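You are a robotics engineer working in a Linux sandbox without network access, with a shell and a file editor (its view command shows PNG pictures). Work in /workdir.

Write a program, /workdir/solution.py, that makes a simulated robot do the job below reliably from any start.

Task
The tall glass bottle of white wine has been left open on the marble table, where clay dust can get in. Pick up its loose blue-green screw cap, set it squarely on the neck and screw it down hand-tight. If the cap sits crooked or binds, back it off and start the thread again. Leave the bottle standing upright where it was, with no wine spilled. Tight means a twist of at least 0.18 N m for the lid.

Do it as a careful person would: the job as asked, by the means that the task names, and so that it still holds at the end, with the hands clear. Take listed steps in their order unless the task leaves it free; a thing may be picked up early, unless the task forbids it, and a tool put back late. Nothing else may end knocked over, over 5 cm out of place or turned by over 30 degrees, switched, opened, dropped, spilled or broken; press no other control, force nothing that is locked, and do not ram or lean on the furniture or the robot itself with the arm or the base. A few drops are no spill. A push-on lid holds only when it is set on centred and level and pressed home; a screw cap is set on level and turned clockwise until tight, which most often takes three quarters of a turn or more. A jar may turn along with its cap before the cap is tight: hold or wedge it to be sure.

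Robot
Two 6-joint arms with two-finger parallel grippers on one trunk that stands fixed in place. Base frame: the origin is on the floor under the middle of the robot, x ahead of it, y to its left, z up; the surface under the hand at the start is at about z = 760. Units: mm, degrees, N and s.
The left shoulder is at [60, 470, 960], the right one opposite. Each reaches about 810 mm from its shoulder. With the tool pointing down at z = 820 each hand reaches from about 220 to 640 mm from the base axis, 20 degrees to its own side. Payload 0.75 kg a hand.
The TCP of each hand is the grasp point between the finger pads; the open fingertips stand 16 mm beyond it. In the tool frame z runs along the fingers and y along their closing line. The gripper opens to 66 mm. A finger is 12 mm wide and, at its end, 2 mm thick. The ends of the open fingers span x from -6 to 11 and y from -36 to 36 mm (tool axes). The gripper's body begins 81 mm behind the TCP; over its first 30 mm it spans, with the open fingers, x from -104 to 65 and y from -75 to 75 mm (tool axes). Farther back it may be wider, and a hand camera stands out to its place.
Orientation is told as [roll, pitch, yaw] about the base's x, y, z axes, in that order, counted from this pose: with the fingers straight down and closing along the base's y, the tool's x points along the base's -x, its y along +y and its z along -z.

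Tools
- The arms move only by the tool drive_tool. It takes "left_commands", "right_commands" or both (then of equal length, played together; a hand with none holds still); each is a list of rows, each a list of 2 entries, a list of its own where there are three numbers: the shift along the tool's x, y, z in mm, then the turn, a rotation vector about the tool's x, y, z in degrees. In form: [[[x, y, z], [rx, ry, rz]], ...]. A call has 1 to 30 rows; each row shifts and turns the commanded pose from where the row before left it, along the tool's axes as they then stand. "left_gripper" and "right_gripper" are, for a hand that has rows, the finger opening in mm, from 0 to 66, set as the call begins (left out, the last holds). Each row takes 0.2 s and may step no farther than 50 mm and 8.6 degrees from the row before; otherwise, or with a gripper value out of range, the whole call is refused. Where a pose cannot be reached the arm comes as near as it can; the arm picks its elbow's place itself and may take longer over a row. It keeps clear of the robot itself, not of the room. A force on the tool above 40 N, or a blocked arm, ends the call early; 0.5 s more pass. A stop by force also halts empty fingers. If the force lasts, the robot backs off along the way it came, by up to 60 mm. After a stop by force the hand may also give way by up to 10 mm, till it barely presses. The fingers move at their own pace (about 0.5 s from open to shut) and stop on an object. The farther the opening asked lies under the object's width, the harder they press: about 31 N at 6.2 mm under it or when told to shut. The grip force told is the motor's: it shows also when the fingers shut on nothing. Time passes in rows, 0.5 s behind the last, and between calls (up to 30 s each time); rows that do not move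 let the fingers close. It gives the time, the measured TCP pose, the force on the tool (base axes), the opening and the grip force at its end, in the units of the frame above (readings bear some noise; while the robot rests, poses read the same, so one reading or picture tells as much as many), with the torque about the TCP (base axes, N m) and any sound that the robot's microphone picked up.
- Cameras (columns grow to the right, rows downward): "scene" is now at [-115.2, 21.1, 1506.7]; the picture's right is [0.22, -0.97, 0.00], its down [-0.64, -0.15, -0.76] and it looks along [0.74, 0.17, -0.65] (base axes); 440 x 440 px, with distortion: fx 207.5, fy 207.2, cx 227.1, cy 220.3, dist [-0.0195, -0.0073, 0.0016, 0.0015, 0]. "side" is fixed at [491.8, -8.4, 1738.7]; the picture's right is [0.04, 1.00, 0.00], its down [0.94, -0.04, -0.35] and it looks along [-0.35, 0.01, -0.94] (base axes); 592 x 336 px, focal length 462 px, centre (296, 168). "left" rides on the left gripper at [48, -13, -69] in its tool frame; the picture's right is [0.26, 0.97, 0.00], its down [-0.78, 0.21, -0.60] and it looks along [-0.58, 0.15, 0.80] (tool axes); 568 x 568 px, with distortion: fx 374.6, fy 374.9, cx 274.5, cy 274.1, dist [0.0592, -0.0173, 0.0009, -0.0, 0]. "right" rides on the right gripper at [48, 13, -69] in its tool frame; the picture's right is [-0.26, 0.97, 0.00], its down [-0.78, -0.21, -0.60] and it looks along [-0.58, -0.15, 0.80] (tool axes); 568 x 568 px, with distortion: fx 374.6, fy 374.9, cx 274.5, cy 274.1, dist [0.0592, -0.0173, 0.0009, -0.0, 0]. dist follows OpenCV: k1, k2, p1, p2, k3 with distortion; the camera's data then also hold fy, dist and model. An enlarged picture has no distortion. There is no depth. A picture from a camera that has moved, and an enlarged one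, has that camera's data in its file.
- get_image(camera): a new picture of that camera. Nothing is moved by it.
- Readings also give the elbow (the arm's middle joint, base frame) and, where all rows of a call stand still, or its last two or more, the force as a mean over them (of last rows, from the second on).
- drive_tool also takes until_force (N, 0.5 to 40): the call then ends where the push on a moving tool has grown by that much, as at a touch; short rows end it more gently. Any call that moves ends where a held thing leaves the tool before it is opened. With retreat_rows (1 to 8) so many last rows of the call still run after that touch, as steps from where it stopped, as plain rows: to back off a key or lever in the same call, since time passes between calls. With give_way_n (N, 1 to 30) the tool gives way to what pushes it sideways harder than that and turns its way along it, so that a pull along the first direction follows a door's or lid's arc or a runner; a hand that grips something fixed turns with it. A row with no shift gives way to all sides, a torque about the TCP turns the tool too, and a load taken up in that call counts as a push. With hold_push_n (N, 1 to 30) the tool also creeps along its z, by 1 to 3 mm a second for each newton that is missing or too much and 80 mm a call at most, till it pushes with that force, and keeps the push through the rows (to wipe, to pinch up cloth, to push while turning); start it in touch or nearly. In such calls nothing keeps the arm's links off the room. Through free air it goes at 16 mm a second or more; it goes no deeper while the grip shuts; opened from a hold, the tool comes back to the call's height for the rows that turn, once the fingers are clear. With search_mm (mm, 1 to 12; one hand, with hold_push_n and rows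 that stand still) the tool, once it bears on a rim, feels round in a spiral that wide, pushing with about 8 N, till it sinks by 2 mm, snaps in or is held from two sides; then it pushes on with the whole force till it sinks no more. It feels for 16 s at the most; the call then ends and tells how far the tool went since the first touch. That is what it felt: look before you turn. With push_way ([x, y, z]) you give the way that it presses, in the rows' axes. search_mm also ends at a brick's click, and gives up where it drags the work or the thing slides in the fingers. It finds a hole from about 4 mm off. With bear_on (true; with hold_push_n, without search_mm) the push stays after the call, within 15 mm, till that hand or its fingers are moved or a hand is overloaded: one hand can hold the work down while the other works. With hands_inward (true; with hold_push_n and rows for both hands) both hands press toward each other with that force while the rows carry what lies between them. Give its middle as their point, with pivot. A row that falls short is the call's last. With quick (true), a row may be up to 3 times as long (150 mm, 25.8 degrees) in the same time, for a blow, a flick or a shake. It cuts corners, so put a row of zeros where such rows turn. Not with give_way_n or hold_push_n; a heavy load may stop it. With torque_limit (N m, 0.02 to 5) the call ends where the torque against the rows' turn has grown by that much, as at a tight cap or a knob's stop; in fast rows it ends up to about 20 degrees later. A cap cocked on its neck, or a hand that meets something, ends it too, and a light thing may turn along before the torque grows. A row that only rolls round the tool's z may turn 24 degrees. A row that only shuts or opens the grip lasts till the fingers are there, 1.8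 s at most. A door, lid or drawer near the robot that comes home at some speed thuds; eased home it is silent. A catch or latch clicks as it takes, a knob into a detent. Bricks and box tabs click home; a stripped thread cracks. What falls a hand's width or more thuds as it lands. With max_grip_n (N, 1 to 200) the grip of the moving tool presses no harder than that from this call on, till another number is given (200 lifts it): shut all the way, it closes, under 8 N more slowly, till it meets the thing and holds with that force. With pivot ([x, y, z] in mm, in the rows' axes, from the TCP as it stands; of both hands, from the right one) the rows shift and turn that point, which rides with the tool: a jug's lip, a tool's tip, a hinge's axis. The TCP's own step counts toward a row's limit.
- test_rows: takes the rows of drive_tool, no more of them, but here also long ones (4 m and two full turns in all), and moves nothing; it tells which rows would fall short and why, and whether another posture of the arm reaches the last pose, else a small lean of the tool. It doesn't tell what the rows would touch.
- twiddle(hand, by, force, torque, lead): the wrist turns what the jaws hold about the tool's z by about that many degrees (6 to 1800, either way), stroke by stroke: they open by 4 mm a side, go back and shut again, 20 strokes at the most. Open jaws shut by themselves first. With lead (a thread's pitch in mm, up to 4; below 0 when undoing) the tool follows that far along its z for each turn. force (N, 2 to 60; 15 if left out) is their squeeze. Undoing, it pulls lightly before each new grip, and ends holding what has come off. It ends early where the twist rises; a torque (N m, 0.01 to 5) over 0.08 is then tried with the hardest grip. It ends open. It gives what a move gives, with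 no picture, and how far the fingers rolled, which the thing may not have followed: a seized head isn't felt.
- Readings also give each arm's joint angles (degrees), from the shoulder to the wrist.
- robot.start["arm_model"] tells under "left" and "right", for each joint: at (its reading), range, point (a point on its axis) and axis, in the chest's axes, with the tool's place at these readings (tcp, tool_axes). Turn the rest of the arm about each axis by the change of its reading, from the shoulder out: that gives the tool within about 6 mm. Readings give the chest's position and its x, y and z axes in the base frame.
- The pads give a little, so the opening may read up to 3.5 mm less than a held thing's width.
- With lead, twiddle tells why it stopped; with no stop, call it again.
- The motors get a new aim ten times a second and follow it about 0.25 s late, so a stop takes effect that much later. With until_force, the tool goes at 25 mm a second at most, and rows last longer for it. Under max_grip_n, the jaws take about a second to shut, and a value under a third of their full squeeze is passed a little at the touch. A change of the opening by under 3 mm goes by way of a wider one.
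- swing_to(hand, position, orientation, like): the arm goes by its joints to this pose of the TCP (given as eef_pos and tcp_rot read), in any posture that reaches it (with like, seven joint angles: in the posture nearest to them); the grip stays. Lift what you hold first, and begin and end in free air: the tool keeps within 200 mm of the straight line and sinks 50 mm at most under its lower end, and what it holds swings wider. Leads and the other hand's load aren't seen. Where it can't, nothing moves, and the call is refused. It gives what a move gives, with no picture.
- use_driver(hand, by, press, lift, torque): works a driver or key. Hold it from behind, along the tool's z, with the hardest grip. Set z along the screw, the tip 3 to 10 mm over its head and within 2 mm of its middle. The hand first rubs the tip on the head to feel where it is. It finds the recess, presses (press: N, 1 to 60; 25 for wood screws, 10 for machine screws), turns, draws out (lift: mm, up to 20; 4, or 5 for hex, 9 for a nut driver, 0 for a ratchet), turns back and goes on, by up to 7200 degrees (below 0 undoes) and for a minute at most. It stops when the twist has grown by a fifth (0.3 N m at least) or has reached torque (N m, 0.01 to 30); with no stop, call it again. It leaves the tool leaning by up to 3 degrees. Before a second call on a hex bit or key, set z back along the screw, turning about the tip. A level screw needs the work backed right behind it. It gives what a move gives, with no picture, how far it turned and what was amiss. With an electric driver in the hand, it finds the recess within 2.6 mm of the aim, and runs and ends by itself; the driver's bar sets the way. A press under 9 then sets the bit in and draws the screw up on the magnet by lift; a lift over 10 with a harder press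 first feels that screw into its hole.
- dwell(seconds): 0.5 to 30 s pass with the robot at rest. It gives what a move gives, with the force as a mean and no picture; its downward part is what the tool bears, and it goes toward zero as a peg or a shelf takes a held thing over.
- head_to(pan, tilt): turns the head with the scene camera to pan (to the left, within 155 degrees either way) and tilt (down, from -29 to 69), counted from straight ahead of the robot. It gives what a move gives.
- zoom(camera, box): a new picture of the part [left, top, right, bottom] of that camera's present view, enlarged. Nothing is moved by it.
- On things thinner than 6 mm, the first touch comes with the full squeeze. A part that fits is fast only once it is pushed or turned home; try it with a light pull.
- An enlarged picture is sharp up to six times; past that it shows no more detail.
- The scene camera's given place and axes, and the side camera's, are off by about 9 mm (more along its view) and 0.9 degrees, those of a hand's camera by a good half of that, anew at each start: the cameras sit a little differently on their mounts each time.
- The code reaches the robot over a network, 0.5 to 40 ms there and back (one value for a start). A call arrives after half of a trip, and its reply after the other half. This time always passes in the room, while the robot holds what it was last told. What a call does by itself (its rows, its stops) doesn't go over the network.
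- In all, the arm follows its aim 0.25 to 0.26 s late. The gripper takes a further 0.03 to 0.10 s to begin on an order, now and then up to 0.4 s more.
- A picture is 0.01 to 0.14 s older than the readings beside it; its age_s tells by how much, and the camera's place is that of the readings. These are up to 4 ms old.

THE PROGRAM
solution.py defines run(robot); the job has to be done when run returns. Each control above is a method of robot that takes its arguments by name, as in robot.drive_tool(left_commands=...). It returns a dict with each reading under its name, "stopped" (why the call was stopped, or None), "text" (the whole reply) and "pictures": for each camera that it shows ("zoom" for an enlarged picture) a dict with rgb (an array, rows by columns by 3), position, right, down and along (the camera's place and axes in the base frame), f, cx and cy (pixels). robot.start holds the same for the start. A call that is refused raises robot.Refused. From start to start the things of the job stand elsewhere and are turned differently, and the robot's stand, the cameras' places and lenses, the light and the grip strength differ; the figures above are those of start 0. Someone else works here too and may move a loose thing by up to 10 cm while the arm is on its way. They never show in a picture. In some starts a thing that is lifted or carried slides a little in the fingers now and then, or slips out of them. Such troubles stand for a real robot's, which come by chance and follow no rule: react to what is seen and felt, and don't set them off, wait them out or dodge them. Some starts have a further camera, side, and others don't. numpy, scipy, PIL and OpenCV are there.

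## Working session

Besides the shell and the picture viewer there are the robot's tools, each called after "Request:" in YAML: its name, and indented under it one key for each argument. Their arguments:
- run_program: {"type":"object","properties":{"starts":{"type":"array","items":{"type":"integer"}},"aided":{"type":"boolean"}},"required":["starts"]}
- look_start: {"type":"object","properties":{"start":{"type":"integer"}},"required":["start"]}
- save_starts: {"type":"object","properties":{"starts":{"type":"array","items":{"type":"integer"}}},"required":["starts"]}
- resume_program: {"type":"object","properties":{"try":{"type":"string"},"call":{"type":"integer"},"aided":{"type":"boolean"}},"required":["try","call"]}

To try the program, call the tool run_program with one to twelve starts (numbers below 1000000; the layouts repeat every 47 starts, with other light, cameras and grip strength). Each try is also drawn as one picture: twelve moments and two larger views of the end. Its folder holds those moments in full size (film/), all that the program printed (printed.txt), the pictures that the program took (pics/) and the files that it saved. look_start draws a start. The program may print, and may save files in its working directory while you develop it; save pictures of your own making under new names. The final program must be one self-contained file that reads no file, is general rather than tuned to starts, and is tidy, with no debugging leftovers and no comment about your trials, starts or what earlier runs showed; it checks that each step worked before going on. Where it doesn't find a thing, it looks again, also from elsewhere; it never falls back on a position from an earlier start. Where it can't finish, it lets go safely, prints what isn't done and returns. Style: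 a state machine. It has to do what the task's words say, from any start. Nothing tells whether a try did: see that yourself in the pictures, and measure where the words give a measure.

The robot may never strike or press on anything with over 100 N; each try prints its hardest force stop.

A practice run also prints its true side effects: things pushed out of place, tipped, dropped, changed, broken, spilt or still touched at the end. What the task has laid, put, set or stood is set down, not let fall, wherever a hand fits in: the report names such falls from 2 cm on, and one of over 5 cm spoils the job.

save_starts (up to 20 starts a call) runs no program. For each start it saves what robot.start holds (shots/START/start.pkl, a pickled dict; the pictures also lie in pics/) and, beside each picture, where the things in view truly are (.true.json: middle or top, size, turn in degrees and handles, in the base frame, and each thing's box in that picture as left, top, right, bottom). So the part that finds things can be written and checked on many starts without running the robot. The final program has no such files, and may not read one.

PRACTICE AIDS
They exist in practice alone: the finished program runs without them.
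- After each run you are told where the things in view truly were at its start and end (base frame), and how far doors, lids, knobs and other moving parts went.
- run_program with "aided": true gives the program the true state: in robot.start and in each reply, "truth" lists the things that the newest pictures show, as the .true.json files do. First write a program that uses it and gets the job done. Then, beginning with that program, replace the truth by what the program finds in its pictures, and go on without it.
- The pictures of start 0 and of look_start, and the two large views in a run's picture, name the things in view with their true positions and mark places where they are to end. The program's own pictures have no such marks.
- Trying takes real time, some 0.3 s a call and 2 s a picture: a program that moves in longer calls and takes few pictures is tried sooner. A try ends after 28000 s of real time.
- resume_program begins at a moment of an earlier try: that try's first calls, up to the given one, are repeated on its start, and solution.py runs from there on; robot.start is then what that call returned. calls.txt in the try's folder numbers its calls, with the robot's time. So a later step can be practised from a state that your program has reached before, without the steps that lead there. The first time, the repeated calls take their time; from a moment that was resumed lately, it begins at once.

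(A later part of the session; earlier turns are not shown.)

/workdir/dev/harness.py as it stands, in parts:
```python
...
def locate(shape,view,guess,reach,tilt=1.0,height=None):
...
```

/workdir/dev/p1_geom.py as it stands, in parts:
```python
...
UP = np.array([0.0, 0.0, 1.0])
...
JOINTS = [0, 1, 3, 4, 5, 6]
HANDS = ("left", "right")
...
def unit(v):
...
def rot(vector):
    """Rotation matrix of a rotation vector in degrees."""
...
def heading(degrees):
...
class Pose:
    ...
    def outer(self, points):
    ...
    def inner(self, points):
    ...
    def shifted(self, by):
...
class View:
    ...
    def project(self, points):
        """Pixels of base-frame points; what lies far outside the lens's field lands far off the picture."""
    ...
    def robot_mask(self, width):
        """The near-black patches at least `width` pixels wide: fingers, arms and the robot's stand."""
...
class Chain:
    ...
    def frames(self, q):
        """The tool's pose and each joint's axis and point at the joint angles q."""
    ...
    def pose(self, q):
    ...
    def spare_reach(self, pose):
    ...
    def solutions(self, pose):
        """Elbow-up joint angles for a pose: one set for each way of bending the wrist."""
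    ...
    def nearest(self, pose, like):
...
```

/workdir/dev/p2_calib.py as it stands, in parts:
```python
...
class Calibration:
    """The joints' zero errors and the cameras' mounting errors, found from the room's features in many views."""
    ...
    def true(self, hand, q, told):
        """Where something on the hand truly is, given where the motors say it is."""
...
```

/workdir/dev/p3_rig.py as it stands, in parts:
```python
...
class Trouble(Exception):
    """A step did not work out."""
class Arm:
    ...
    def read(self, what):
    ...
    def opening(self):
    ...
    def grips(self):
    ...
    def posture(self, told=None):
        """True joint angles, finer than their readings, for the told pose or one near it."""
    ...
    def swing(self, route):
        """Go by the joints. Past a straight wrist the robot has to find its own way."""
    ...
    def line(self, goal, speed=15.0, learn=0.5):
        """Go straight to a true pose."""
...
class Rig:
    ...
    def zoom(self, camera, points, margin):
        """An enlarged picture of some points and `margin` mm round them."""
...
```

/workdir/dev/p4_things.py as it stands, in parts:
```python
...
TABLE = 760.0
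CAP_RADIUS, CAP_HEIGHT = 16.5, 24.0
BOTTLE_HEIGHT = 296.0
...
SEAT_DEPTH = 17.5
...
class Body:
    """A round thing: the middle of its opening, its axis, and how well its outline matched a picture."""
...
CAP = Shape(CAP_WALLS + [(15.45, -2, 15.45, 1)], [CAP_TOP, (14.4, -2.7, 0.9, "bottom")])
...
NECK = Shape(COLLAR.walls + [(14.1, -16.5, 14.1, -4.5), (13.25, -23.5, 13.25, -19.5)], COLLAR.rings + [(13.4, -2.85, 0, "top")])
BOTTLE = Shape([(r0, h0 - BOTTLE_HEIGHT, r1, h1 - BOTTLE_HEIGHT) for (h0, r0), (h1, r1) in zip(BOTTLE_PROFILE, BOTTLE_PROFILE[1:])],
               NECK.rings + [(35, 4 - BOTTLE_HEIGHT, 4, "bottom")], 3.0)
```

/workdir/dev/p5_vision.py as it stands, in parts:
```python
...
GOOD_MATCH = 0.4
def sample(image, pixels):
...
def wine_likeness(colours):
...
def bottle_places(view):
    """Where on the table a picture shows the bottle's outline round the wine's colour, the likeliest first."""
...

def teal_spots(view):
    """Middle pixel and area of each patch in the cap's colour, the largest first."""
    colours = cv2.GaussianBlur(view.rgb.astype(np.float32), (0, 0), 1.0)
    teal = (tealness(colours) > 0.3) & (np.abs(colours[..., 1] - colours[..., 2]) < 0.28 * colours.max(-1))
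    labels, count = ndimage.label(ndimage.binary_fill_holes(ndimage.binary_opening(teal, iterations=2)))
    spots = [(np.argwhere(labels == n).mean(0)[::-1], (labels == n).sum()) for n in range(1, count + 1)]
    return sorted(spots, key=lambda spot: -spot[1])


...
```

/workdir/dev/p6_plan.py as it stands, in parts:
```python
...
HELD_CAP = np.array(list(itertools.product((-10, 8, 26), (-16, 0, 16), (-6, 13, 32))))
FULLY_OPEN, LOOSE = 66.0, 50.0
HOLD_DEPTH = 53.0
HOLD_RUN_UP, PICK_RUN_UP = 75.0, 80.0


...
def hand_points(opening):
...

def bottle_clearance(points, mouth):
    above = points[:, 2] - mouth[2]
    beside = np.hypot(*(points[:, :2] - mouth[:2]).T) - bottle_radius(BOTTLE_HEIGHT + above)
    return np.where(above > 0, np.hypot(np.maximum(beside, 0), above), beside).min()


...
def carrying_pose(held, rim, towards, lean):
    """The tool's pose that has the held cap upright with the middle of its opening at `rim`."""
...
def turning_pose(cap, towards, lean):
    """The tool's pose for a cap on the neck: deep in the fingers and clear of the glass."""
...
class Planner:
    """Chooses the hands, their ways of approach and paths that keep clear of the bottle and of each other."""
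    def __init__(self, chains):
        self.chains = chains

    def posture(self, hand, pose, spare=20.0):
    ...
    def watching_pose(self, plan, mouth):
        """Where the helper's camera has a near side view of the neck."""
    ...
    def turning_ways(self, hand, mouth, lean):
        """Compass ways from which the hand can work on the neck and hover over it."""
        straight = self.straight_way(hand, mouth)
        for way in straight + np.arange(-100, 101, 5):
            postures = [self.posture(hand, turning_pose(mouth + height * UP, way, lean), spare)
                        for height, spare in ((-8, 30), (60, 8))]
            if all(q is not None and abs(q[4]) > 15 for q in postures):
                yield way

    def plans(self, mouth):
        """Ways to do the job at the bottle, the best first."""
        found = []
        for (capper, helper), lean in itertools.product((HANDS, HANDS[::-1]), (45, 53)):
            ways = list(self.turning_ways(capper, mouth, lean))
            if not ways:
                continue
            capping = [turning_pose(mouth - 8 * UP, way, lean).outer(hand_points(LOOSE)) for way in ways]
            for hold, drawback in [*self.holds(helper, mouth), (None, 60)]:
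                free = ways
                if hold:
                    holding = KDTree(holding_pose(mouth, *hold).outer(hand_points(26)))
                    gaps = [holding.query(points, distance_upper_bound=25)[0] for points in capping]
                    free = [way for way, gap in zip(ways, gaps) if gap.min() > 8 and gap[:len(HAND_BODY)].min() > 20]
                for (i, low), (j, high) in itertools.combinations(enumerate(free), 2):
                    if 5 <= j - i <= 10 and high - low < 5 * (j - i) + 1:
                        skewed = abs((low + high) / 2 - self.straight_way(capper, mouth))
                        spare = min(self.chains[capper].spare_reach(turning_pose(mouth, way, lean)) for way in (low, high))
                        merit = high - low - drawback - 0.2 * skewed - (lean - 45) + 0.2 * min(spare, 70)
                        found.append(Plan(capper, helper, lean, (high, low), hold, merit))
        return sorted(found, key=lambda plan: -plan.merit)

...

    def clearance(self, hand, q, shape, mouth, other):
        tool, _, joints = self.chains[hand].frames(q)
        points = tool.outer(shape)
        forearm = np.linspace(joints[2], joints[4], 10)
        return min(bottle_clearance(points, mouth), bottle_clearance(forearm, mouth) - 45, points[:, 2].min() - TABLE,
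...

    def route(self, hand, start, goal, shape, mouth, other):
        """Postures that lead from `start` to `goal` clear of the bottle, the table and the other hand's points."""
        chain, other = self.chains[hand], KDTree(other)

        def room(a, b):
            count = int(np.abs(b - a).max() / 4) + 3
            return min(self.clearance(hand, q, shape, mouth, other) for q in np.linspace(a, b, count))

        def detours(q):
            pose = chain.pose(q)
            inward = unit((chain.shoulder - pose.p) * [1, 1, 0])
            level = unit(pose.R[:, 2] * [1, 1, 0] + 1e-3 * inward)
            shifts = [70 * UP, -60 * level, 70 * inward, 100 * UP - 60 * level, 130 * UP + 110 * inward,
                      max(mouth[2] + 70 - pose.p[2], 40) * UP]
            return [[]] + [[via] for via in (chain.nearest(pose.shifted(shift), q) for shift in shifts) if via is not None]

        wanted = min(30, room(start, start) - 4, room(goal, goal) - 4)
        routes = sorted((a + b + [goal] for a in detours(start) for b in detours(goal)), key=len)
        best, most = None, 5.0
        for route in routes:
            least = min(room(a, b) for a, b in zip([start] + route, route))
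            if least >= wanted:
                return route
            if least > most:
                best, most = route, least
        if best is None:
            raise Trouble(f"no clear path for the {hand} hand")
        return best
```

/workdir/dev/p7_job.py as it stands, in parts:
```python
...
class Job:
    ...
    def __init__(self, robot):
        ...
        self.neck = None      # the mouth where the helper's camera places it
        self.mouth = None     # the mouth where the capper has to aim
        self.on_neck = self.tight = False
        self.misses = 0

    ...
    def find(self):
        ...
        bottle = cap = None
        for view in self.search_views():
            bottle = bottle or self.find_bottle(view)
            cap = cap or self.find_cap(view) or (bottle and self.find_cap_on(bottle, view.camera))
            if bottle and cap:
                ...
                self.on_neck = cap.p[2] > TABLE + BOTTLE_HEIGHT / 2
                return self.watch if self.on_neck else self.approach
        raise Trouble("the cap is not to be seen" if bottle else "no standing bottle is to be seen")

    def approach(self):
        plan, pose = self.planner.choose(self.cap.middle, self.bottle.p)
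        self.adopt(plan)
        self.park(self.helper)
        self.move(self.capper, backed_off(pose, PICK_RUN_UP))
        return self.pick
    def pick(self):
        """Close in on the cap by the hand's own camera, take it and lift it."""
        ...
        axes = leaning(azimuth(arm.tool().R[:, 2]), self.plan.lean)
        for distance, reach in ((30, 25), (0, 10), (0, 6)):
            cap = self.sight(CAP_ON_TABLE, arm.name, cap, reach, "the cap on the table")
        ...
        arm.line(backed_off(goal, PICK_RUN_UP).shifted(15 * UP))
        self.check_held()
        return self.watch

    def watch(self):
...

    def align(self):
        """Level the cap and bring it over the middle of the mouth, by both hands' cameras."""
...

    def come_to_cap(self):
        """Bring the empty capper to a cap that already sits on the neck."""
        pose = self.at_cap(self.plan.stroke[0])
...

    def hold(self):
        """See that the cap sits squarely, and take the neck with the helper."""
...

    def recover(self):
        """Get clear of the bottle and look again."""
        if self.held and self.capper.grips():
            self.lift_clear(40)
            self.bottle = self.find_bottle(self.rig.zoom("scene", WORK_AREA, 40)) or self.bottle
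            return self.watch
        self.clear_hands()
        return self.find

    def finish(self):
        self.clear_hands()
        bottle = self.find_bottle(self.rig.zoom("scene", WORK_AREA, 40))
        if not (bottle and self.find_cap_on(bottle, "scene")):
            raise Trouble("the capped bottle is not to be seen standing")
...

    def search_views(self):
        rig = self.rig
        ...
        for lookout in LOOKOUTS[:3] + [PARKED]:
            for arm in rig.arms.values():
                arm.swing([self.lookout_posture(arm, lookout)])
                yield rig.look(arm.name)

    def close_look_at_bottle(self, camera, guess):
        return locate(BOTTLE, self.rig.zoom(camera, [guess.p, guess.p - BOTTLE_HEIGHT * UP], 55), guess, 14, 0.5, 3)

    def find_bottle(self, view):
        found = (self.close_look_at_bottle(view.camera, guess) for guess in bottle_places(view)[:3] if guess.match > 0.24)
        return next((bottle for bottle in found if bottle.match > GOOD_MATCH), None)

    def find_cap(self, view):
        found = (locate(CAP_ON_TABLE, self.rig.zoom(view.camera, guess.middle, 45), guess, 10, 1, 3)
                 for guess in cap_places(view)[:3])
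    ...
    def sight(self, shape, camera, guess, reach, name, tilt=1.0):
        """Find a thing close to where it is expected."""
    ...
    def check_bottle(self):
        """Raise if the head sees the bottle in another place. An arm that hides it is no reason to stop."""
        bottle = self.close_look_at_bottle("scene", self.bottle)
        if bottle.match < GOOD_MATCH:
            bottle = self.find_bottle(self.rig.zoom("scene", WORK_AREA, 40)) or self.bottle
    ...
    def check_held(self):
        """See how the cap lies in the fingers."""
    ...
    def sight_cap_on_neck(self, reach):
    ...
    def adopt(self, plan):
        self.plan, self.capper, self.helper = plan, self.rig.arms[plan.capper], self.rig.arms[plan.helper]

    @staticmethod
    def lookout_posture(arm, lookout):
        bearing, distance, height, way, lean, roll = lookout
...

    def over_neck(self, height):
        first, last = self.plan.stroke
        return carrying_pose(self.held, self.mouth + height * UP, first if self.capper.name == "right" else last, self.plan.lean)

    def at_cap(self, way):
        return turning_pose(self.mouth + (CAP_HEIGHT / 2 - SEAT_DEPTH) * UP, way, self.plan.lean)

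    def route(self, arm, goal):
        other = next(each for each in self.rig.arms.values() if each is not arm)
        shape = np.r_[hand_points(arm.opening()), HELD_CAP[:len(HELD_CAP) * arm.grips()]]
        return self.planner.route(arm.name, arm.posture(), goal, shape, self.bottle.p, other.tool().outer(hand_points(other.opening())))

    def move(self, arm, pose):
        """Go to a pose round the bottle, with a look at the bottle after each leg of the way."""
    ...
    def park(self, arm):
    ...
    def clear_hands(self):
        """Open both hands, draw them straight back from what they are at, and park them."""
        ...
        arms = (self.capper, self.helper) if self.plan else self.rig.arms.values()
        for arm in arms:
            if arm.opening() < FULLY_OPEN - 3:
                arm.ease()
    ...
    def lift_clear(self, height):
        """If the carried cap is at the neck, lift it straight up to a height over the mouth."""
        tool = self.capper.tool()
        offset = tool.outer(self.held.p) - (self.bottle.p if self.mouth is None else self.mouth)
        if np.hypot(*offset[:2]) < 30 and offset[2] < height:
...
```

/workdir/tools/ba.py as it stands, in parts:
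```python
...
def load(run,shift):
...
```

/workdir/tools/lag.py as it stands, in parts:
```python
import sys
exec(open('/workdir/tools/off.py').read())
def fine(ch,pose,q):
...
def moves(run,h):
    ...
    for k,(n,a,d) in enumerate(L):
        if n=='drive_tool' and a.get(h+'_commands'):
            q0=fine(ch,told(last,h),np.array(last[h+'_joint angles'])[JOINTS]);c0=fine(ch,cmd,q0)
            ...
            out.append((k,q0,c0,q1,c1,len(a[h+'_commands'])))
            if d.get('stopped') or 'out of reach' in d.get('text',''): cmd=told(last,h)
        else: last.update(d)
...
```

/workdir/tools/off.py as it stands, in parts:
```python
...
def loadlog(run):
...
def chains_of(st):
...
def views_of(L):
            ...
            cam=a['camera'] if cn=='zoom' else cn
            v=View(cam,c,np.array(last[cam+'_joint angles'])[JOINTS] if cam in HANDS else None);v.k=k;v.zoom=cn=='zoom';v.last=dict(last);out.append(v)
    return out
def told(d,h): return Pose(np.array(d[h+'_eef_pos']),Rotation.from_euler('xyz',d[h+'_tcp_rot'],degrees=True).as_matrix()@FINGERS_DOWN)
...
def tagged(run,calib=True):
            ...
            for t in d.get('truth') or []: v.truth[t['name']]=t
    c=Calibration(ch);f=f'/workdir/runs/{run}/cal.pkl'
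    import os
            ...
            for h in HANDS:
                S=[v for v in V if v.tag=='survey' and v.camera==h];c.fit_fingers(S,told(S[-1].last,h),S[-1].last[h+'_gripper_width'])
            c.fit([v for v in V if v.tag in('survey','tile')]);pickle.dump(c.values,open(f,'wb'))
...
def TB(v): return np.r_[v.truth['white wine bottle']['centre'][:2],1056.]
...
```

View /workdir/runs/025_start122/film.png

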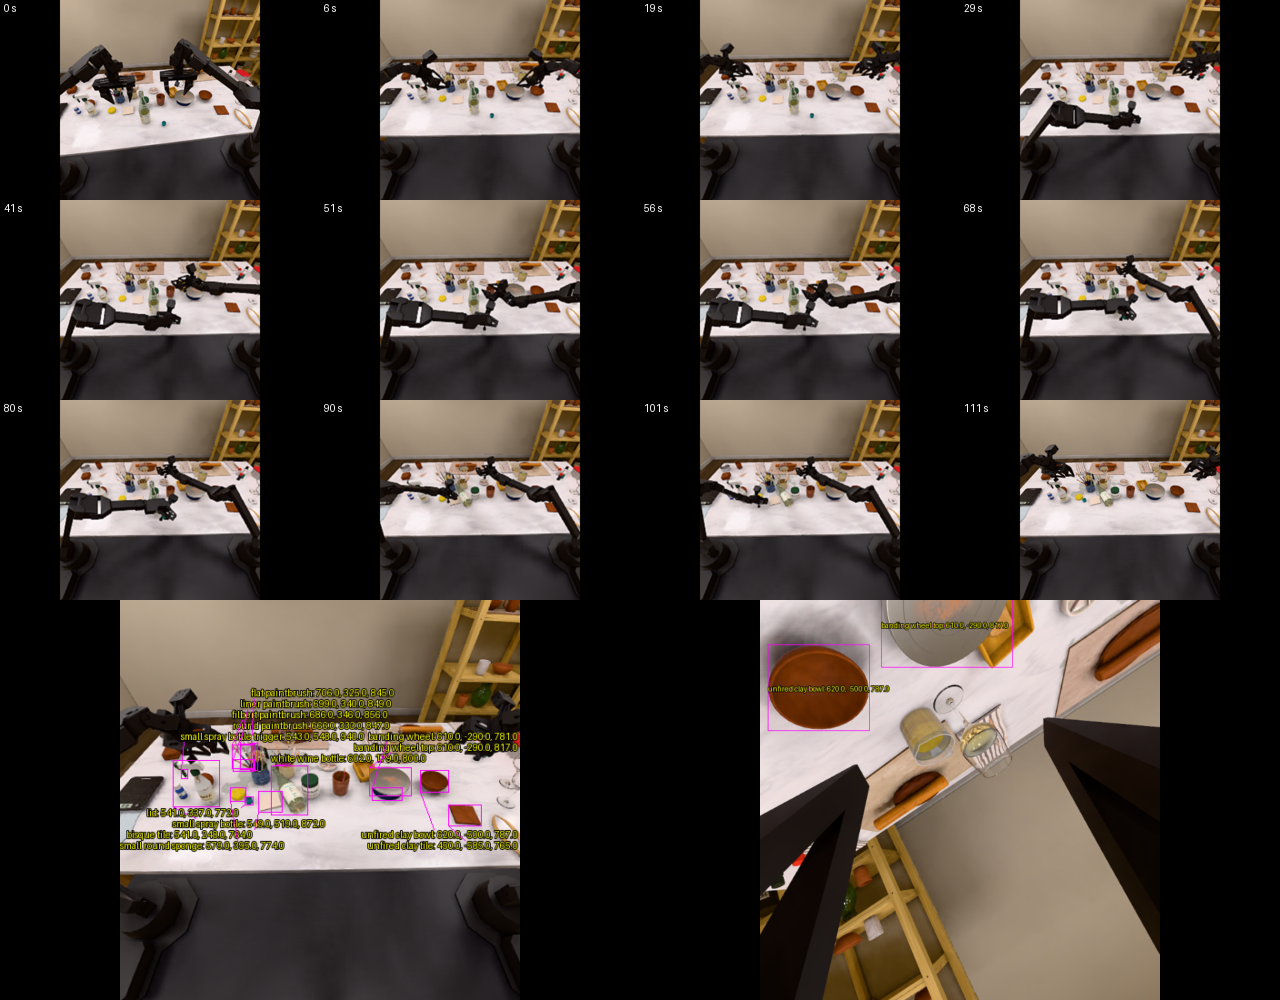

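```bash
cd /workdir && sed -n '/^\[59\] RECOVER/,$p' runs/025_start122/diag.txt | cut -c1-150 | sed 's/np.float64//g' | tail -52; cat > /tmp/c.py <<'EOF'
exec(open('/workdir/tools/off.py').read())
for run in ['025_start117','025_start118','025_start121','025_start122']:
    L=loadlog(run);ch=chains_of(L[0][2]);c=Calibration(ch);c.values=pickle.load(open(f'/workdir/runs/{run}/cal.pkl','rb'));last={}
    for k,(n,a,d) in enumerate(L):
        last.update(d)
        if d.get('stopped') or (n=='drive_tool' and 'out of reach' in d.get('text','')):
            T={h:c.true(h,np.array(last[h+'_joint angles'])[JOINTS],told(last,h)) for h in HANDS}
            P={h:T[h].outer(hand_points(last[h+'_gripper_width'])) for h in HANDS}
            dd,i=KDTree(P['left']).query(P['right']);j=dd.argmin()
            print(run,k,round(dd[j]),'L',T['left'].inner(P['left'][i[j]]).round(),'R',T['right'].inner(P['right'][j]).round(),d['text'][:150].replace('\n',' '))
EOF
python3 /tmp/c.py | awk '!seen[$1]++ || c[$1]++<3'
```

```text
[88]      s BOTTLE 0.63 [ 430.    66.8 1059. ] d [-0.4  0.   0.4] tilt 0.7
[89]      r NECK 0.35 [ 423.5   64.8 1045. ] d [ -6.9  -2.  -13.6] tilt 0.2
[89]   !! watch Moved('the neck is not where it was')
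[89] RECOVER t=58 B([428 68 908.0] yaw -52 tilt 0 ) C([288 -25 833.0] yaw 177 tilt 13 )
[91]      s BOTTLE 0.63 [ 430.4   66.8 1058.6] d [-7.6 -1.2  2.6] tilt 0.5
[91] WATCH t=58 B([428 68 908.0] yaw -52 tilt 0 ) C([287 -25 833.0] yaw 177 tilt 13 )
[91]    Plan(capper='left', helper='right', lean=45, stroke=((-32.44205704088121), (-82.44205704088121)), hold=(55.36068778226528,
[93]      s BOTTLE 0.63 [ 429.6   66.7 1059.2] d [-0.7 -0.1  0.6] tilt 0.7
[94]      r NECK 0.40 [ 423.6   64.8 1046.2] d [ -6.7  -2.  -12.4] tilt 0.2
[94] CARRY t=60 B([428 68 908.0] yaw -52 tilt 0 ) C([288 -24 833.0] yaw 177 tilt 13 )
[95]      l CAP 0.55 [287.9 -22.5 827.7] d [ 0.9 -0.2 -1. ] tilt 13.6
[96]   !! carry Trouble('the left arm was stopped: stopped in row 5 (left hand): the force on the tool passed its limit at 40 N (the readings are from
[96] RECOVER t=63 B([428 68 908.0] yaw -52 tilt 0 ) C([306 -17 859.0] yaw 164 tilt 28 )
[98]      s BOTTLE 0.43 [ 685.1  310.6 1055.5] d [-6.9 -1.4 -0.5] tilt 0.9
[98] WATCH t=63 B([428 68 908.0] yaw -52 tilt 0 ) C([306 -17 859.0] yaw 164 tilt 28 )
[98]    Plan(capper='left', helper='right', lean=45, stroke=((5.681604293798401), (-34.3183957062016)), hold=None, merit=np.float6
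[100]      s BOTTLE 0.43 [ 686.5  311.7 1054.8] d [ 1.4  1.1 -0.7] tilt 1.1
[102]      s BOTTLE 0.43 [ 686.6  311.7 1054.8] d [ 1.6  1.  -0.8] tilt 1.0
[103]      r NECK 0.00 [ 685.1  310.6 1055.5] d [0. 0. 0.] tilt 0.9
[103]   !! watch Moved('the neck is not where it was')
[103] RECOVER t=68 B([428 68 908.0] yaw -52 tilt 0 ) C([306 -16 858.0] yaw 164 tilt 28 )
[105]      s BOTTLE 0.42 [ 685.   310.5 1055.6] d [-7.  -1.5 -0.4] tilt 0.8
[105] WATCH t=68 B([428 68 908.0] yaw -52 tilt 0 ) C([305 -16 858.0] yaw 164 tilt 28 )
[105]    Plan(capper='left', helper='right', lean=45, stroke=((5.66952487895559), (-34.33047512104441)), hold=None, merit=np.float
[107]      s BOTTLE 0.43 [ 686.7  311.7 1054.7] d [ 1.8  1.2 -0.9] tilt 1.0
[109]      s BOTTLE 0.43 [ 686.8  311.7 1054.6] d [ 1.8  1.2 -1. ] tilt 1.0
[110]      r NECK 0.11 [ 702.2  299.8 1072. ] d [ 17.3 -10.7  16.4] tilt 1.0
[110]   !! watch Moved('the neck is not where it was')
[110] RECOVER t=74 B([428 68 908.0] yaw -52 tilt 0 ) C([305 -16 857.0] yaw 164 tilt 28 )
[112]      s BOTTLE 0.43 [ 685.   310.6 1055.6] d [-7.  -1.4 -0.4] tilt 0.9
[112] WATCH t=74 B([428 68 908.0] yaw -52 tilt 0 ) C([305 -16 857.0] yaw 164 tilt 28 )
[112]    Plan(capper='left', helper='right', lean=45, stroke=((5.676889096223489), (-34.32311090377651)), hold=None, merit=np.floa
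[114]      s BOTTLE 0.43 [ 685.6  311.3 1050.3] d [ 0.6  0.7 -5.2] tilt 1.3
[116]      s BOTTLE 0.42 [ 686.5  311.7 1054.8] d [ 1.6  1.1 -0.8] tilt 1.1
[117]      r NECK 0.00 [ 685.   310.6 1055.6] d [0. 0. 0.] tilt 0.9
[117]   !! watch Moved('the neck is not where it was')
[117] RECOVER t=80 B([428 68 908.0] yaw -52 tilt 0 ) C([305 -16 857.0] yaw 164 tilt 28 )
[119]      s BOTTLE 0.43 [ 685.   310.7 1055.5] d [-7.   2.7 -0.5] tilt 0.9
[119] WATCH t=80 B([428 68 908.0] yaw -52 tilt 0 ) C([305 -16 857.0] yaw 164 tilt 28 )
[119]    Plan(capper='left', helper='right', lean=45, stroke=((5.681641482218415), (-34.31835851778158)), hold=None, merit=np.floa
[121]      s BOTTLE 0.42 [ 686.4  311.6 1054.9] d [ 1.4  1.  -0.7] tilt 1.0
[123]      s BOTTLE 0.43 [ 686.5  311.7 1054.8] d [ 1.6  1.1 -0.7] tilt 1.1
[124]      r NECK 0.10 [ 699.7  299.1 1072.7] d [ 14.7 -11.5  17.2] tilt 1.1
[124]   !! watch Moved('the neck is not where it was')
[124] RECOVER t=85 B([428 68 908.0] yaw -52 tilt 0 ) C([305 -16 857.0] yaw 164 tilt 28 )
[126]      s BOTTLE 0.43 [ 685.2  310.6 1055.4] d [-6.8  2.6 -0.6] tilt 0.8
[126] GIVE_UP t=85 B([428 68 908.0] yaw -52 tilt 0 ) C([305 -16 857.0] yaw 164 tilt 28 )
[128]      s BOTTLE 0.41 [ 688.7  313.  1055.5] d [3.5 2.4 0. ] tilt 1.1
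[130]      s BOTTLE 0.40 [ 674.8  307.1 1051.5] d [-10.4  -3.5  -3.9] tilt 0.8
[132]      s BOTTLE 0.41 [ 684.3  310.7 1050.2] d [-0.9  0.1 -5.2] tilt 0.6
[135]      s BOTTLE 0.40 [ 684.7  310.8 1055.9] d [-0.5  0.2  0.4] tilt 0.9
[147] END B([602 179 800.0] yaw -61 tilt 90 ) C([541 337 772.0] yaw -176 tilt 0 )
025_start117 56 2 L [ -90.   25. -135.] R [ 32.  57. -58.] t: 43.6 left_eef_pos: [317.8, -29.4, 851.9] left_tcp_rot: [-0.8, -44.2, -37.9] left_contact_force: [0.3, -2.4, 1.7] left_torque: [0.07, -0.07, 0.18] l
025_start117 63 2 L [-106.    8. -108.] R [ 40.  28. -75.] t: 47.2 left_eef_pos: [310.8, -23.8, 837.1] left_tcp_rot: [-1.2, -42.4, -36.6] left_contact_force: [-9.3, 16.2, -7.7] left_torque: [-2.36, -1.84, -0.3
025_start117 67 1 L [-106.    8. -108.] R [ 40.  28. -75.] t: 49.0 left_eef_pos: [310.2, -23.8, 836.5] left_tcp_rot: [-1.2, -42.3, -36.6] left_contact_force: [-10.9, 16.1, -7.1] left_torque: [-2.49, -1.98, -0.
025_start117 71 1 L [-106.    8. -108.] R [ 40.  28. -75.] t: 50.5 left_eef_pos: [309.7, -23.6, 835.7] left_tcp_rot: [-1.2, -42.2, -36.7] left_contact_force: [-10.8, 16.5, -8.2] left_torque: [-2.26, -1.9, -0.1
025_start118 56 3 L [-90.  25. -81.] R [ 66.  28. -75.] t: 41.9 left_eef_pos: [315.3, -30.7, 848.4] left_tcp_rot: [-2.5, -43.5, -35.5] left_contact_force: [-7.2, 9.3, -11.5] left_torque: [-2.25, -1.66, -0.1
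025_start118 61 4 L [-90.  25. -81.] R [ 66.  28. -75.] t: 44.6 left_eef_pos: [312.4, -26.4, 847.5] left_tcp_rot: [-2.1, -42.2, -32.4] left_contact_force: [0.6, -7.0, 1.0] left_torque: [0.21, 0.04, 0.33] le
025_start118 68 4 L [-106.   -8. -135.] R [  14.   59. -112.] t: 48.9 left_eef_pos: [325.7, -28.9, 878.2] left_tcp_rot: [1.6, -40.3, -28.9] left_contact_force: [2.7, -8.5, 1.2] left_torque: [0.26, 0.0, 0.26] left
025_start118 110 4 L [-106.  -25.  -95.] R [  40.   18. -129.] t: 74.5 left_eef_pos: [325.9, -26.7, 899.3] left_tcp_rot: [3.2, -36.9, -23.5] left_contact_force: [2.1, -7.1, 1.5] left_torque: [0.23, 0.06, 0.21] lef
025_start121 59 4 L [-106.  -25. -135.] R [  14.   59. -112.] t: 45.7 left_eef_pos: [320.3, 31.7, 849.2] left_tcp_rot: [-4.2, -42.1, -29.5] left_contact_force: [-13.3, 13.6, -14.2] left_torque: [-2.23, -1.92, 0.3
025_start121 63 5 L [-90.   8. -81.] R [ 66.  28. -90.] t: 47.5 left_eef_pos: [320.7, 31.3, 849.0] left_tcp_rot: [-4.2, -42.2, -29.9] left_contact_force: [-13.6, 13.5, -14.4] left_torque: [-2.08, -1.95, 0.2
025_start121 67 5 L [-90.   8. -81.] R [ 66.  28. -90.] t: 49.0 left_eef_pos: [320.6, 31.4, 848.4] left_tcp_rot: [-4.1, -42.1, -30.1] left_contact_force: [-11.4, 14.7, -16.9] left_torque: [-2.12, -2.21, 0.0
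025_start121 71 5 L [-90.   8. -81.] R [ 66.  28. -90.] t: 50.4 left_eef_pos: [320.4, 31.5, 848.0] left_tcp_rot: [-4.0, -42.1, -30.2] left_contact_force: [-12.3, 14.5, -16.4] left_torque: [-2.13, -2.21, 0.1
025_start122 59 6 L [-106.  -25.  -95.] R [  27.   59. -112.] t: 44.5 left_eef_pos: [292.6, -22.5, 851.2] left_tcp_rot: [10.0, -32.6, -29.8] left_contact_force: [-2.2, 9.4, 1.9] left_torque: [0.12, 0.02, 0.13] le
025_start122 96 4 L [-106.    8.  -95.] R [ 14.  76. -80.] t: 62.7 left_eef_pos: [309.8, -16.4, 873.7] left_tcp_rot: [8.0, -16.2, -43.3] left_contact_force: [3.7, -11.0, 2.5] left_torque: [0.4, 0.18, 0.14] lef
025_start122 133 253 L [-106.  -25.  -81.] R [18. 43. -9.] t: 91.8 left_eef_pos: [527.5, 311.5, 825.6] left_tcp_rot: [-0.4, -39.5, -18.2] left_contact_force: [15.1, -4.7, -7.2] left_torque: [0.18, 0.48, -0.11]
```

```bash
cd /workdir && cat > /tmp/c.py <<'EOF'
exec(open('/workdir/tools/off.py').read())
import os
for run in sorted(os.listdir('runs')):
    if not run.startswith(('024','025')): continue
    L,V,c=tagged(run);out=[]
    for v in V:
        for f in L[v.k][1].get('fits',[]):
            if f[0]=='BOTTLE':
                core=f[1]-np.outer(np.linspace(0.6,0.9,12)*BOTTLE_HEIGHT,UP);col=cv2.GaussianBlur(v.rgb.astype(np.float32),(0,0),2)
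                side=unit(np.cross(f[1]-v.pose.p,UP));px=v.project(core[:,None]+np.linspace(-20,20,5)[:,None]*side)
                w=wine_likeness(sample(col,px));dark=sample(v.robot_mask(5).astype(np.float32),px)
                out.append((np.linalg.norm((f[1]-TB(v))[:2])<20,f[3],np.median(w),(w>.15).mean(),dark.mean()))
    o=np.array(out);t=o[o[:,0]==1]
    print(run,'true n',len(t),'match',np.percentile(t[:,1],[0,20,50]),'wine',np.percentile(t[:,2],[0,20,50]),'share',np.percentile(t[:,3],[0,20,50]),'dark max %.2f'%t[:,4].max(),'false',o[o[:,0]==0][:3,1:].round(2).tolist())
EOF
python3 /tmp/c.py; python3 tools/fits.py 025_start122 39 41 44 50 64 98
```

```text
024_start110 true n 24 match [0.48 0.53 0.57] wine [0.29 0.3  0.3 ] share [0.73 0.77 0.77] dark max 0.00 false []
025_start111 true n 12 match [0.62 0.65 0.66] wine [0.3 0.3 0.3] share [0.65 0.65 0.65] dark max 0.00 false []
025_start112 true n 12 match [0.5  0.54 0.55] wine [0.33 0.34 0.34] share [0.78 0.78 0.78] dark max 0.00 false []
025_start113 true n 12 match [0.5  0.53 0.54] wine [0.19 0.19 0.19] share [0.52 0.53 0.53] dark max 0.00 false []
025_start114 true n 12 match [0.58 0.63 0.64] wine [0.25 0.25 0.25] share [0.58 0.58 0.58] dark max 0.00 false []
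025_start115 true n 12 match [0.57 0.62 0.62] wine [0.32 0.32 0.32] share [0.68 0.68 0.68] dark max 0.00 false []
025_start116 true n 15 match [0.5  0.56 0.56] wine [0.4 0.4 0.4] share [0.8 0.8 0.8] dark max 0.00 false []
025_start117 true n 26 match [0.52 0.58 0.64] wine [-0.1   0.23  0.23] share [0.07 0.62 0.8 ] dark max 0.93 false []
025_start118 true n 36 match [0.45 0.6  0.6 ] wine [-0.14 -0.02  0.27] share [0.1  0.38 0.63] dark max 0.91 false []
025_start119 true n 31 match [0.56 0.56 0.56] wine [0.08 0.08 0.09] share [0.47 0.47 0.47] dark max 0.00 false []
025_start120 true n 13 match [0.54 0.6  0.6 ] wine [0.21 0.29 0.34] share [0.5  0.53 0.55] dark max 0.00 false []
025_start121 true n 22 match [0.42 0.64 0.66] wine [-0.08 -0.03  0.  ] share [0.03 0.27 0.35] dark max 0.97 false []
025_start122 true n 23 match [0.53 0.61 0.63] wine [0.02 0.26 0.27] share [0.28 0.55 0.55] dark max 0.43 false [[0.43, -0.38, 0.07, 0.32], [0.43, -0.38, 0.07, 0.32], [0.43, -0.38, 0.07, 0.32]]
```

View /workdir/out/a.png

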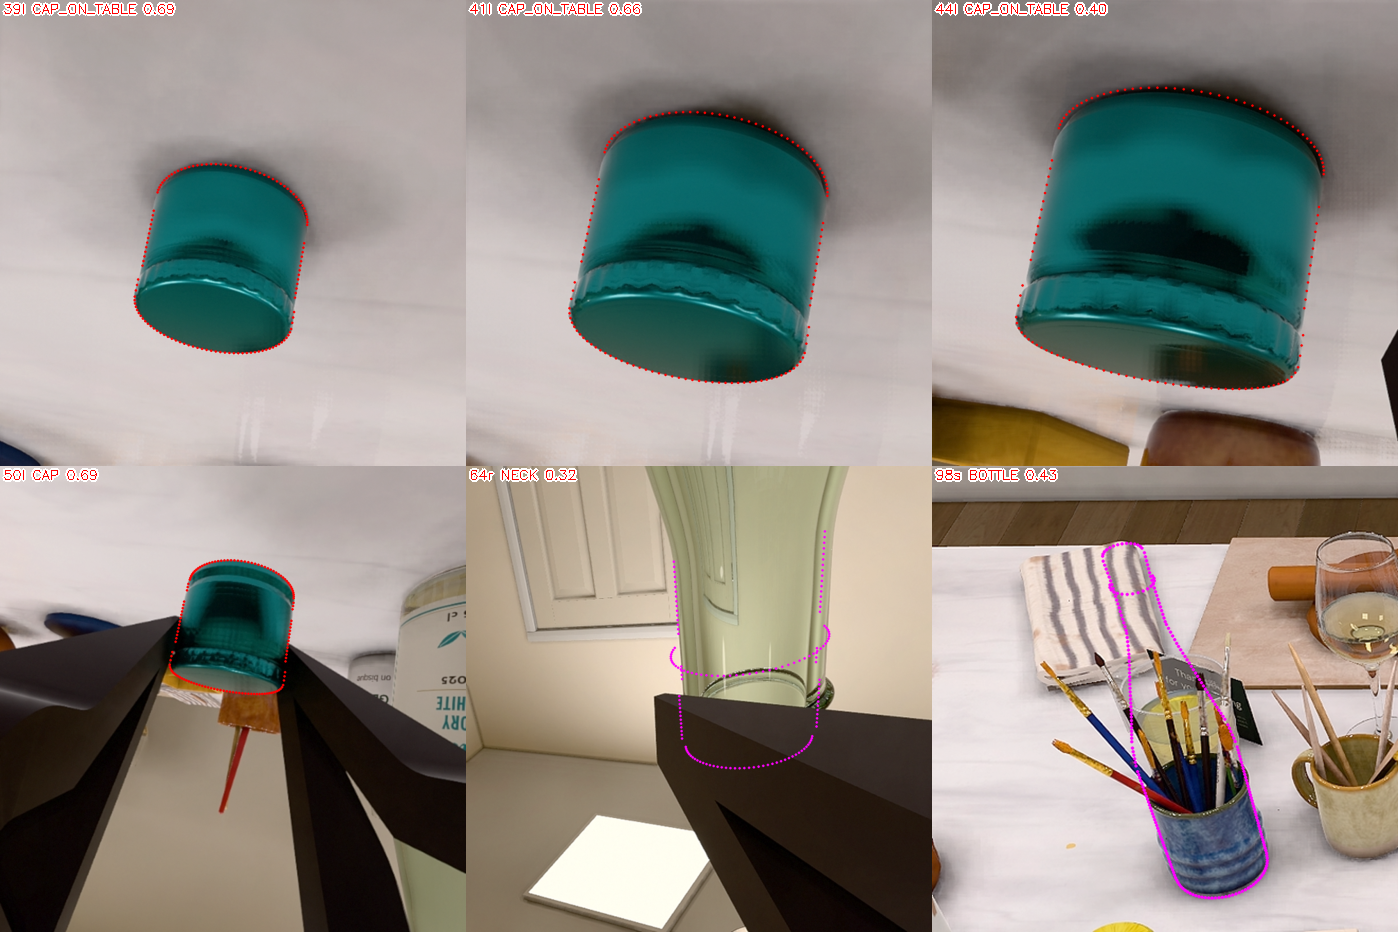

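```bash
cd /workdir && cat > tools/ed.py <<'EOF'
class Ed:
    def __init__(s,name): s.p=f'/workdir/dev/{name}.py';s.s=open(s.p).read()
    def rep(s,a,b):
        assert s.s.count(a)==1,(s.s.count(a),a);s.s=s.s.replace(a,b);s.save()
    def cut(s,a,b,new):
        assert s.s.count(a)==1,(s.s.count(a),a);i=s.s.index(a);j=s.s.index(b,i+1) if b else len(s.s);s.s=s.s[:i]+new+s.s[j:];s.save()
    def save(s): open(s.p,'w').write(s.s)
EOF
python3 - <<'EOF'
exec(open('/workdir/tools/ed.py').read())
e=Ed('p5_vision')
e.rep('''def teal_spots(view):''','''def holds_wine(bottle, view):
    """Whether a fair part of the bottle's belly has the wine's colour."""
    side = unit(np.cross(bottle.p - view.pose.p, UP))
    belly = bottle.p - np.linspace(0.6, 0.9, 12)[:, None, None] * BOTTLE_HEIGHT * UP + np.linspace(-20, 20, 5)[:, None] * side
    colours = sample(cv2.GaussianBlur(view.rgb.astype(np.float32), (0, 0), 2), view.project(belly))
    return (wine_likeness(colours) > 0.12).mean() > 0.22


def teal_spots(view):''')
e=Ed('p6_plan')
e.rep('''def bottle_clearance(''','''def arm_points(chain, q, hand):
    """Points on a hand, given in its tool frame, and round its forearm."""
    tool, axes, joints = chain.frames(q)
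    ring = np.array([rot(turn * unit(joints[4] - joints[2])) @ axes[2] for turn in range(0, 360, 45)])
    return np.r_[tool.outer(hand), (np.linspace(joints[2], joints[4], 16)[:, None] + FOREARM_RADIUS * ring).reshape(-1, 3)]


def bottle_clearance(''')
e.rep('''FULLY_OPEN, LOOSE = 66.0, 50.0
''','''FOREARM_RADIUS = 45.0
FULLY_OPEN, LOOSE = 66.0, 50.0
''')
e.rep('''HOLD_RUN_UP, PICK_RUN_UP = 75.0, 80.0
''','''HOLD_RUN_UP, PICK_RUN_UP, HOVER = 75.0, 80.0, 45.0
''')
e.rep('''        self.chains = chains
''','''        self.chains, self.failed = chains, []
''')
e.rep('''                        for height, spare in ((-8, 30), (60, 8))]''','''                        for height, spare in ((-8, 30), (HOVER + 15, 8))]''')
e.rep('''                free = ways
''','''                free = ways
                drawback += 5 * sum(old.capper == capper and np.allclose(old.hold or 0, hold or 0, atol=6) for old in self.failed)
''')
e.cut('''    def clearance(self''',None,'''    def route(self, hand, start, goal, shape, mouth, other):
        """Postures that lead from `start` to `goal` clear of the bottle, the table and the other arm's points."""
        chain, other = self.chains[hand], KDTree(other)

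        def room(q):
            points = arm_points(chain, q, shape)
            return min(bottle_clearance(points, mouth), points[:, 2].min() - TABLE,
                       other.query(points, distance_upper_bound=40)[0].min())

        def safety(route):
            """The least share of the wanted room: 30 mm, and less near an end that is itself cramped."""
            path = np.concatenate([np.linspace(a, b, int(np.abs(b - a).max() / 3) + 3) for a, b in zip([start] + route, route)])
            rooms, places = np.array([room(q) for q in path]), np.array([chain.pose(q).p for q in path])
            wanted = [0.8 * rooms[end] + 0.2 * np.linalg.norm(places - places[end], axis=1) for end in (0, -1)]
            return (rooms / np.clip(np.minimum(*wanted), 1, 30))[1:].min()

        def detours(q):
            pose = chain.pose(q)
            inward = unit((chain.shoulder - pose.p) * [1, 1, 0])
            level = unit(pose.R[:, 2] * [1, 1, 0] + 1e-3 * inward)
            shifts = [70 * UP, -60 * level, 70 * inward, 100 * UP - 60 * level, 130 * UP + 110 * inward,
                      max(mouth[2] + 70 - pose.p[2], 40) * UP]
            return [[]] + [[via] for via in (chain.nearest(pose.shifted(shift), q) for shift in shifts) if via is not None]

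        best, most = None, 0.5
        for route in sorted((a + b + [goal] for a in detours(start) for b in detours(goal) if room(goal) > 10), key=len):
            share = safety(route)
            if share > most:
                best, most = route, share
            if share >= 1:
                break
        if best is None:
            raise Trouble(f"no clear path for the {hand} hand")
        return best
''')
e=Ed('p7_job')
e.rep('''        self.on_neck = self.tight = False
''','''        self.free_places = []
        self.on_neck = self.tight = False
''')
e.rep('''                return self.watch if self.on_neck else self.approach
''','''                self.free_places.append((bottle if self.on_neck else cap).p)
                return self.come_to_cap if self.on_neck else self.approach
''')
e.rep('''((30, 25), (0, 10), (0, 6))''','''((30, 25), (0, 10))''')
e.cut('''        self.check_held()
        return self.watch
''','''    def align(''','''        return self.carry

    def carry(self):
        """Bring the cap over the neck."""
        self.check_held()
        plans = self.planner.plans(self.bottle.p)
        plans = [plan for plan in plans if (plan.capper, plan.lean) == (self.plan.capper, self.plan.lean)
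                 and bool(plan.hold) == bool(plans[0].hold)]
        if not plans:
            return self.set_down
        self.adopt(plans[0])
        self.move(self.capper, self.over_neck(HOVER))
        return self.watch

    def come_to_cap(self):
        """Bring the empty capper over a cap that already sits on the neck."""
        plans = self.planner.plans(self.bottle.p)
        if not plans:
            raise Trouble("no hand reaches the neck")
        self.adopt(plans[0])
        self.move(self.capper, self.at_cap(np.mean(self.plan.stroke)).shifted(60 * UP))
        self.capper.line(self.capper.tool().shifted(-15 * UP))
        self.sight_cap_on_neck(24)
        return self.watch

    def watch(self):
        """Bring the helper's camera to the neck."""
        self.move(self.helper, self.planner.watching_pose(self.plan, self.bottle.p))
        if self.on_neck:
            cap = self.sight(CAP, self.helper.name, Body(self.bottle.p - SEAT_DEPTH * UP), 24, "the cap on the neck", 3)
            self.neck = Body(cap.p + SEAT_DEPTH * UP)
            return self.hold
        self.neck = self.sight(NECK, self.helper.name, self.bottle, 24, "the neck")
        self.mouth = (self.bottle.p + self.neck.p) / 2
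        return self.align

''')
e.cut('''    def come_to_cap(self):
        """Bring the empty capper to a cap''','''    def hold(self)''','')
e.cut('''    def recover(self):''','''    def finish(''','''    def recover(self):
        """Get both hands clear of the bottle and look again."""
        self.planner.failed += [self.plan] * bool(self.plan)
        if not (self.held and self.capper.grips()):
            self.clear_hands()
            return self.find
        self.lift_clear(HOVER)
        self.park(self.helper)
        self.park(self.capper)
        self.bottle = next(filter(None, map(self.find_bottle, self.search_views(self.helper))), None) or self.bottle
        return self.carry

''')
e.rep('''        for view in self.search_views():
''','''        for view in self.search_views(*self.rig.arms.values()):
''')
e.rep('''    def search_views(self):''','''    def search_views(self, *arms):''')
e.rep('''            for arm in rig.arms.values():
                arm.swing(''','''            for arm in arms:
                arm.swing(''')
e.cut('''    def close_look_at_bottle(''','''    def find_cap(''','''    def close_look_at_bottle(self, camera, guess):
        view = self.rig.zoom(camera, [guess.p, guess.p - BOTTLE_HEIGHT * UP], 55)
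        return locate(BOTTLE, view, guess, 14, 0.5, 3), view

    def find_bottle(self, view):
        found = (self.close_look_at_bottle(view.camera, guess) for guess in bottle_places(view)[:3] if guess.match > 0.24)
        return next((bottle for bottle, look in found if bottle.match > GOOD_MATCH and holds_wine(bottle, look)), None)

''')
e.rep('''        bottle = self.close_look_at_bottle("scene", self.bottle)
''','''        bottle, _ = self.close_look_at_bottle("scene", self.bottle)
''')
e.rep('''        self.plan, self.capper, self.helper = plan, self.rig.arms[plan.capper], self.rig.arms[plan.helper]
''','''        self.plan, self.capper, self.helper = plan, self.rig.arms[plan.capper], self.rig.arms[plan.helper]
        self.mouth = self.bottle.p
        self.park(self.helper)
''')
e.rep('''        self.adopt(plan)
        self.park(self.helper)
''','''        self.adopt(plan)
''')
e.cut('''    def over_neck(''','''    def at_cap(''','''    def over_neck(self, height):
        """The carrying pose over the mouth, from as far outside as the arm can, so that the helper sees the cap."""
        ways = np.linspace(*self.plan.stroke, 6)[::1 if self.capper.name == "right" else -1]
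        for way in ways:
            hovering = turning_pose(self.bottle.p + (HOVER + 35) * UP, way, self.plan.lean)
            if self.planner.posture(self.capper.name, hovering, 8) is not None:
                break
        return carrying_pose(self.held, self.mouth + height * UP, way, self.plan.lean)

''')
e.rep('''        return self.planner.route(arm.name, arm.posture(), goal, shape, self.bottle.p, other.tool().outer(hand_points(other.opening())))
''','''        obstacle = arm_points(other.chain, other.posture(), hand_points(other.opening()))
        return self.planner.route(arm.name, arm.posture(), goal, shape, self.bottle.p, obstacle)
''')
e.rep('''(self.bottle.p if self.mouth is None else self.mouth)''','''self.mouth''')
e.rep('''        self.lift_clear(40)
        arm = self.capper
        places = [self.bottle.p * [1, 1, 0] + 150 * heading(way) + TABLE * UP for way in range(110, 251, 20)]
        picks = [(*self.planner.pick(arm.name, place + CAP_HEIGHT / 2 * UP, self.plan.lean, self.bottle.p), place)
                 for place in places if place[0] > 260]
''','''        self.lift_clear(HOVER)
        self.park(self.helper)
        arm = self.capper
        places = [np.r_[place[:2], TABLE] for place in self.free_places]
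        picks = [(*self.planner.pick(arm.name, place + CAP_HEIGHT / 2 * UP, self.plan.lean, self.bottle.p), place) for place in places]
''')
EOF
cat > /tmp/c.py <<'EOF'
exec(open('/workdir/tools/off.py').read())
L=loadlog('025_start119');ch=chains_of(L[0][2]);P=Planner(ch)
m=np.array([467,14,1056.]);pl=P.plans(m)[0];print(pl)
for way in np.linspace(*pl.stroke,6):
    for h in (60,70,80):
        pose=turning_pose(m+h*UP,way,45);print(round(way),h,round(ch[pl.capper].spare_reach(pose)),[q.round() for q in ch[pl.capper].solutions(pose)])
EOF
python3 /tmp/c.py; grep -n "CARRY\|Plan\|r CAP " runs/025_start119/diag.txt | head -5
```

```text
Plan(capper='left', helper='right', lean=45, stroke=(np.float64(-23.261342054791967), np.float64(-73.26134205479197)), hold=(64.92758086153071, 90), merit=np.float64(59.626276941520906))
-23 60 34 [array([ 55.,  28.,  50., -25.,  64.,  35.]), array([  55.,   28.,   50.,  155.,  -64., -145.])]
-23 70 29 [array([ 55.,  29.,  47., -24.,  66.,  34.]), array([  55.,   29.,   47.,  156.,  -66., -146.])]
-23 80 23 [array([ 55.,  30.,  43., -24.,  69.,  33.]), array([  55.,   30.,   43.,  156.,  -69., -147.])]
-33 60 43 [array([ 53.,  25.,  55., -16.,  58.,  23.]), array([  53.,   25.,   55.,  164.,  -58., -157.])]
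-33 70 38 [array([ 53.,  26.,  52., -16.,  60.,  22.]), array([  53.,   26.,   52.,  164.,  -60., -158.])]
-33 80 32 [array([ 53.,  26.,  49., -15.,  63.,  21.]), array([  53.,   26.,   49.,  165.,  -63., -159.])]
-43 60 48 [array([50., 24., 57., -6., 55.,  8.])]
-43 70 42 [array([50., 24., 54., -5., 57.,  8.])]
-43 80 37 [array([50., 25., 51., -5., 59.,  7.])]
-53 60 48 [array([47., 24., 57.,  6., 55., -8.])]
-53 70 42 [array([47., 24., 54.,  5., 57., -8.])]
-53 80 37 [array([47., 25., 51.,  5., 59., -7.])]
-63 60 43 [array([ 44.,  25.,  55.,  16.,  58., -23.]), array([  44.,   25.,   55., -164.,  -58.,  157.])]
-63 70 38 [array([ 44.,  26.,  52.,  16.,  60., -22.]), array([  44.,   26.,   52., -164.,  -60.,  158.])]
-63 80 32 [array([ 44.,  26.,  49.,  15.,  63., -21.]), array([  44.,   26.,   49., -165.,  -63.,  159.])]
-73 60 34 [array([ 41.,  28.,  50.,  25.,  64., -35.]), array([  41.,   28.,   50., -155.,  -64.,  145.])]
-73 70 29 [array([ 41.,  29.,  47.,  24.,  66., -34.]), array([  41.,   29.,   47., -156.,  -66.,  146.])]
-73 80 23 [array([ 41.,  30.,  43.,  24.,  69., -33.]), array([  41.,   30.,   43., -156.,  -69.,  147.])]
7:[28]    Plan(capper='right', helper='left', lean=45, stroke=(np.float64(74.7420083793609), np.float64(24.742008379360897)), hold=(-62.71690838050762, 90), merit=np.float64(54.91352332504668))
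15:[45]      r CAP 0.72 [ 342.5 -113.6  832.7] d [-0.4  0.5  1. ] tilt 5.1
17:[45]    Plan(capper='right', helper='left', lean=45, stroke=(np.float64(74.7420083793609), np.float64(24.742008379360897)), hold=(-62.71690838050762, 90), merit=np.float64(54.91352332504668))
22:[52] CARRY t=38 B([462 14 908.0] yaw -64 tilt 0 ) C([336 -116 843.0] yaw -180 tilt 3 )
23:[53]      r CAP 0.70 [ 342.1 -115.2  832.2] d [ 0.3  0.  -0.6] tilt 5.1
```

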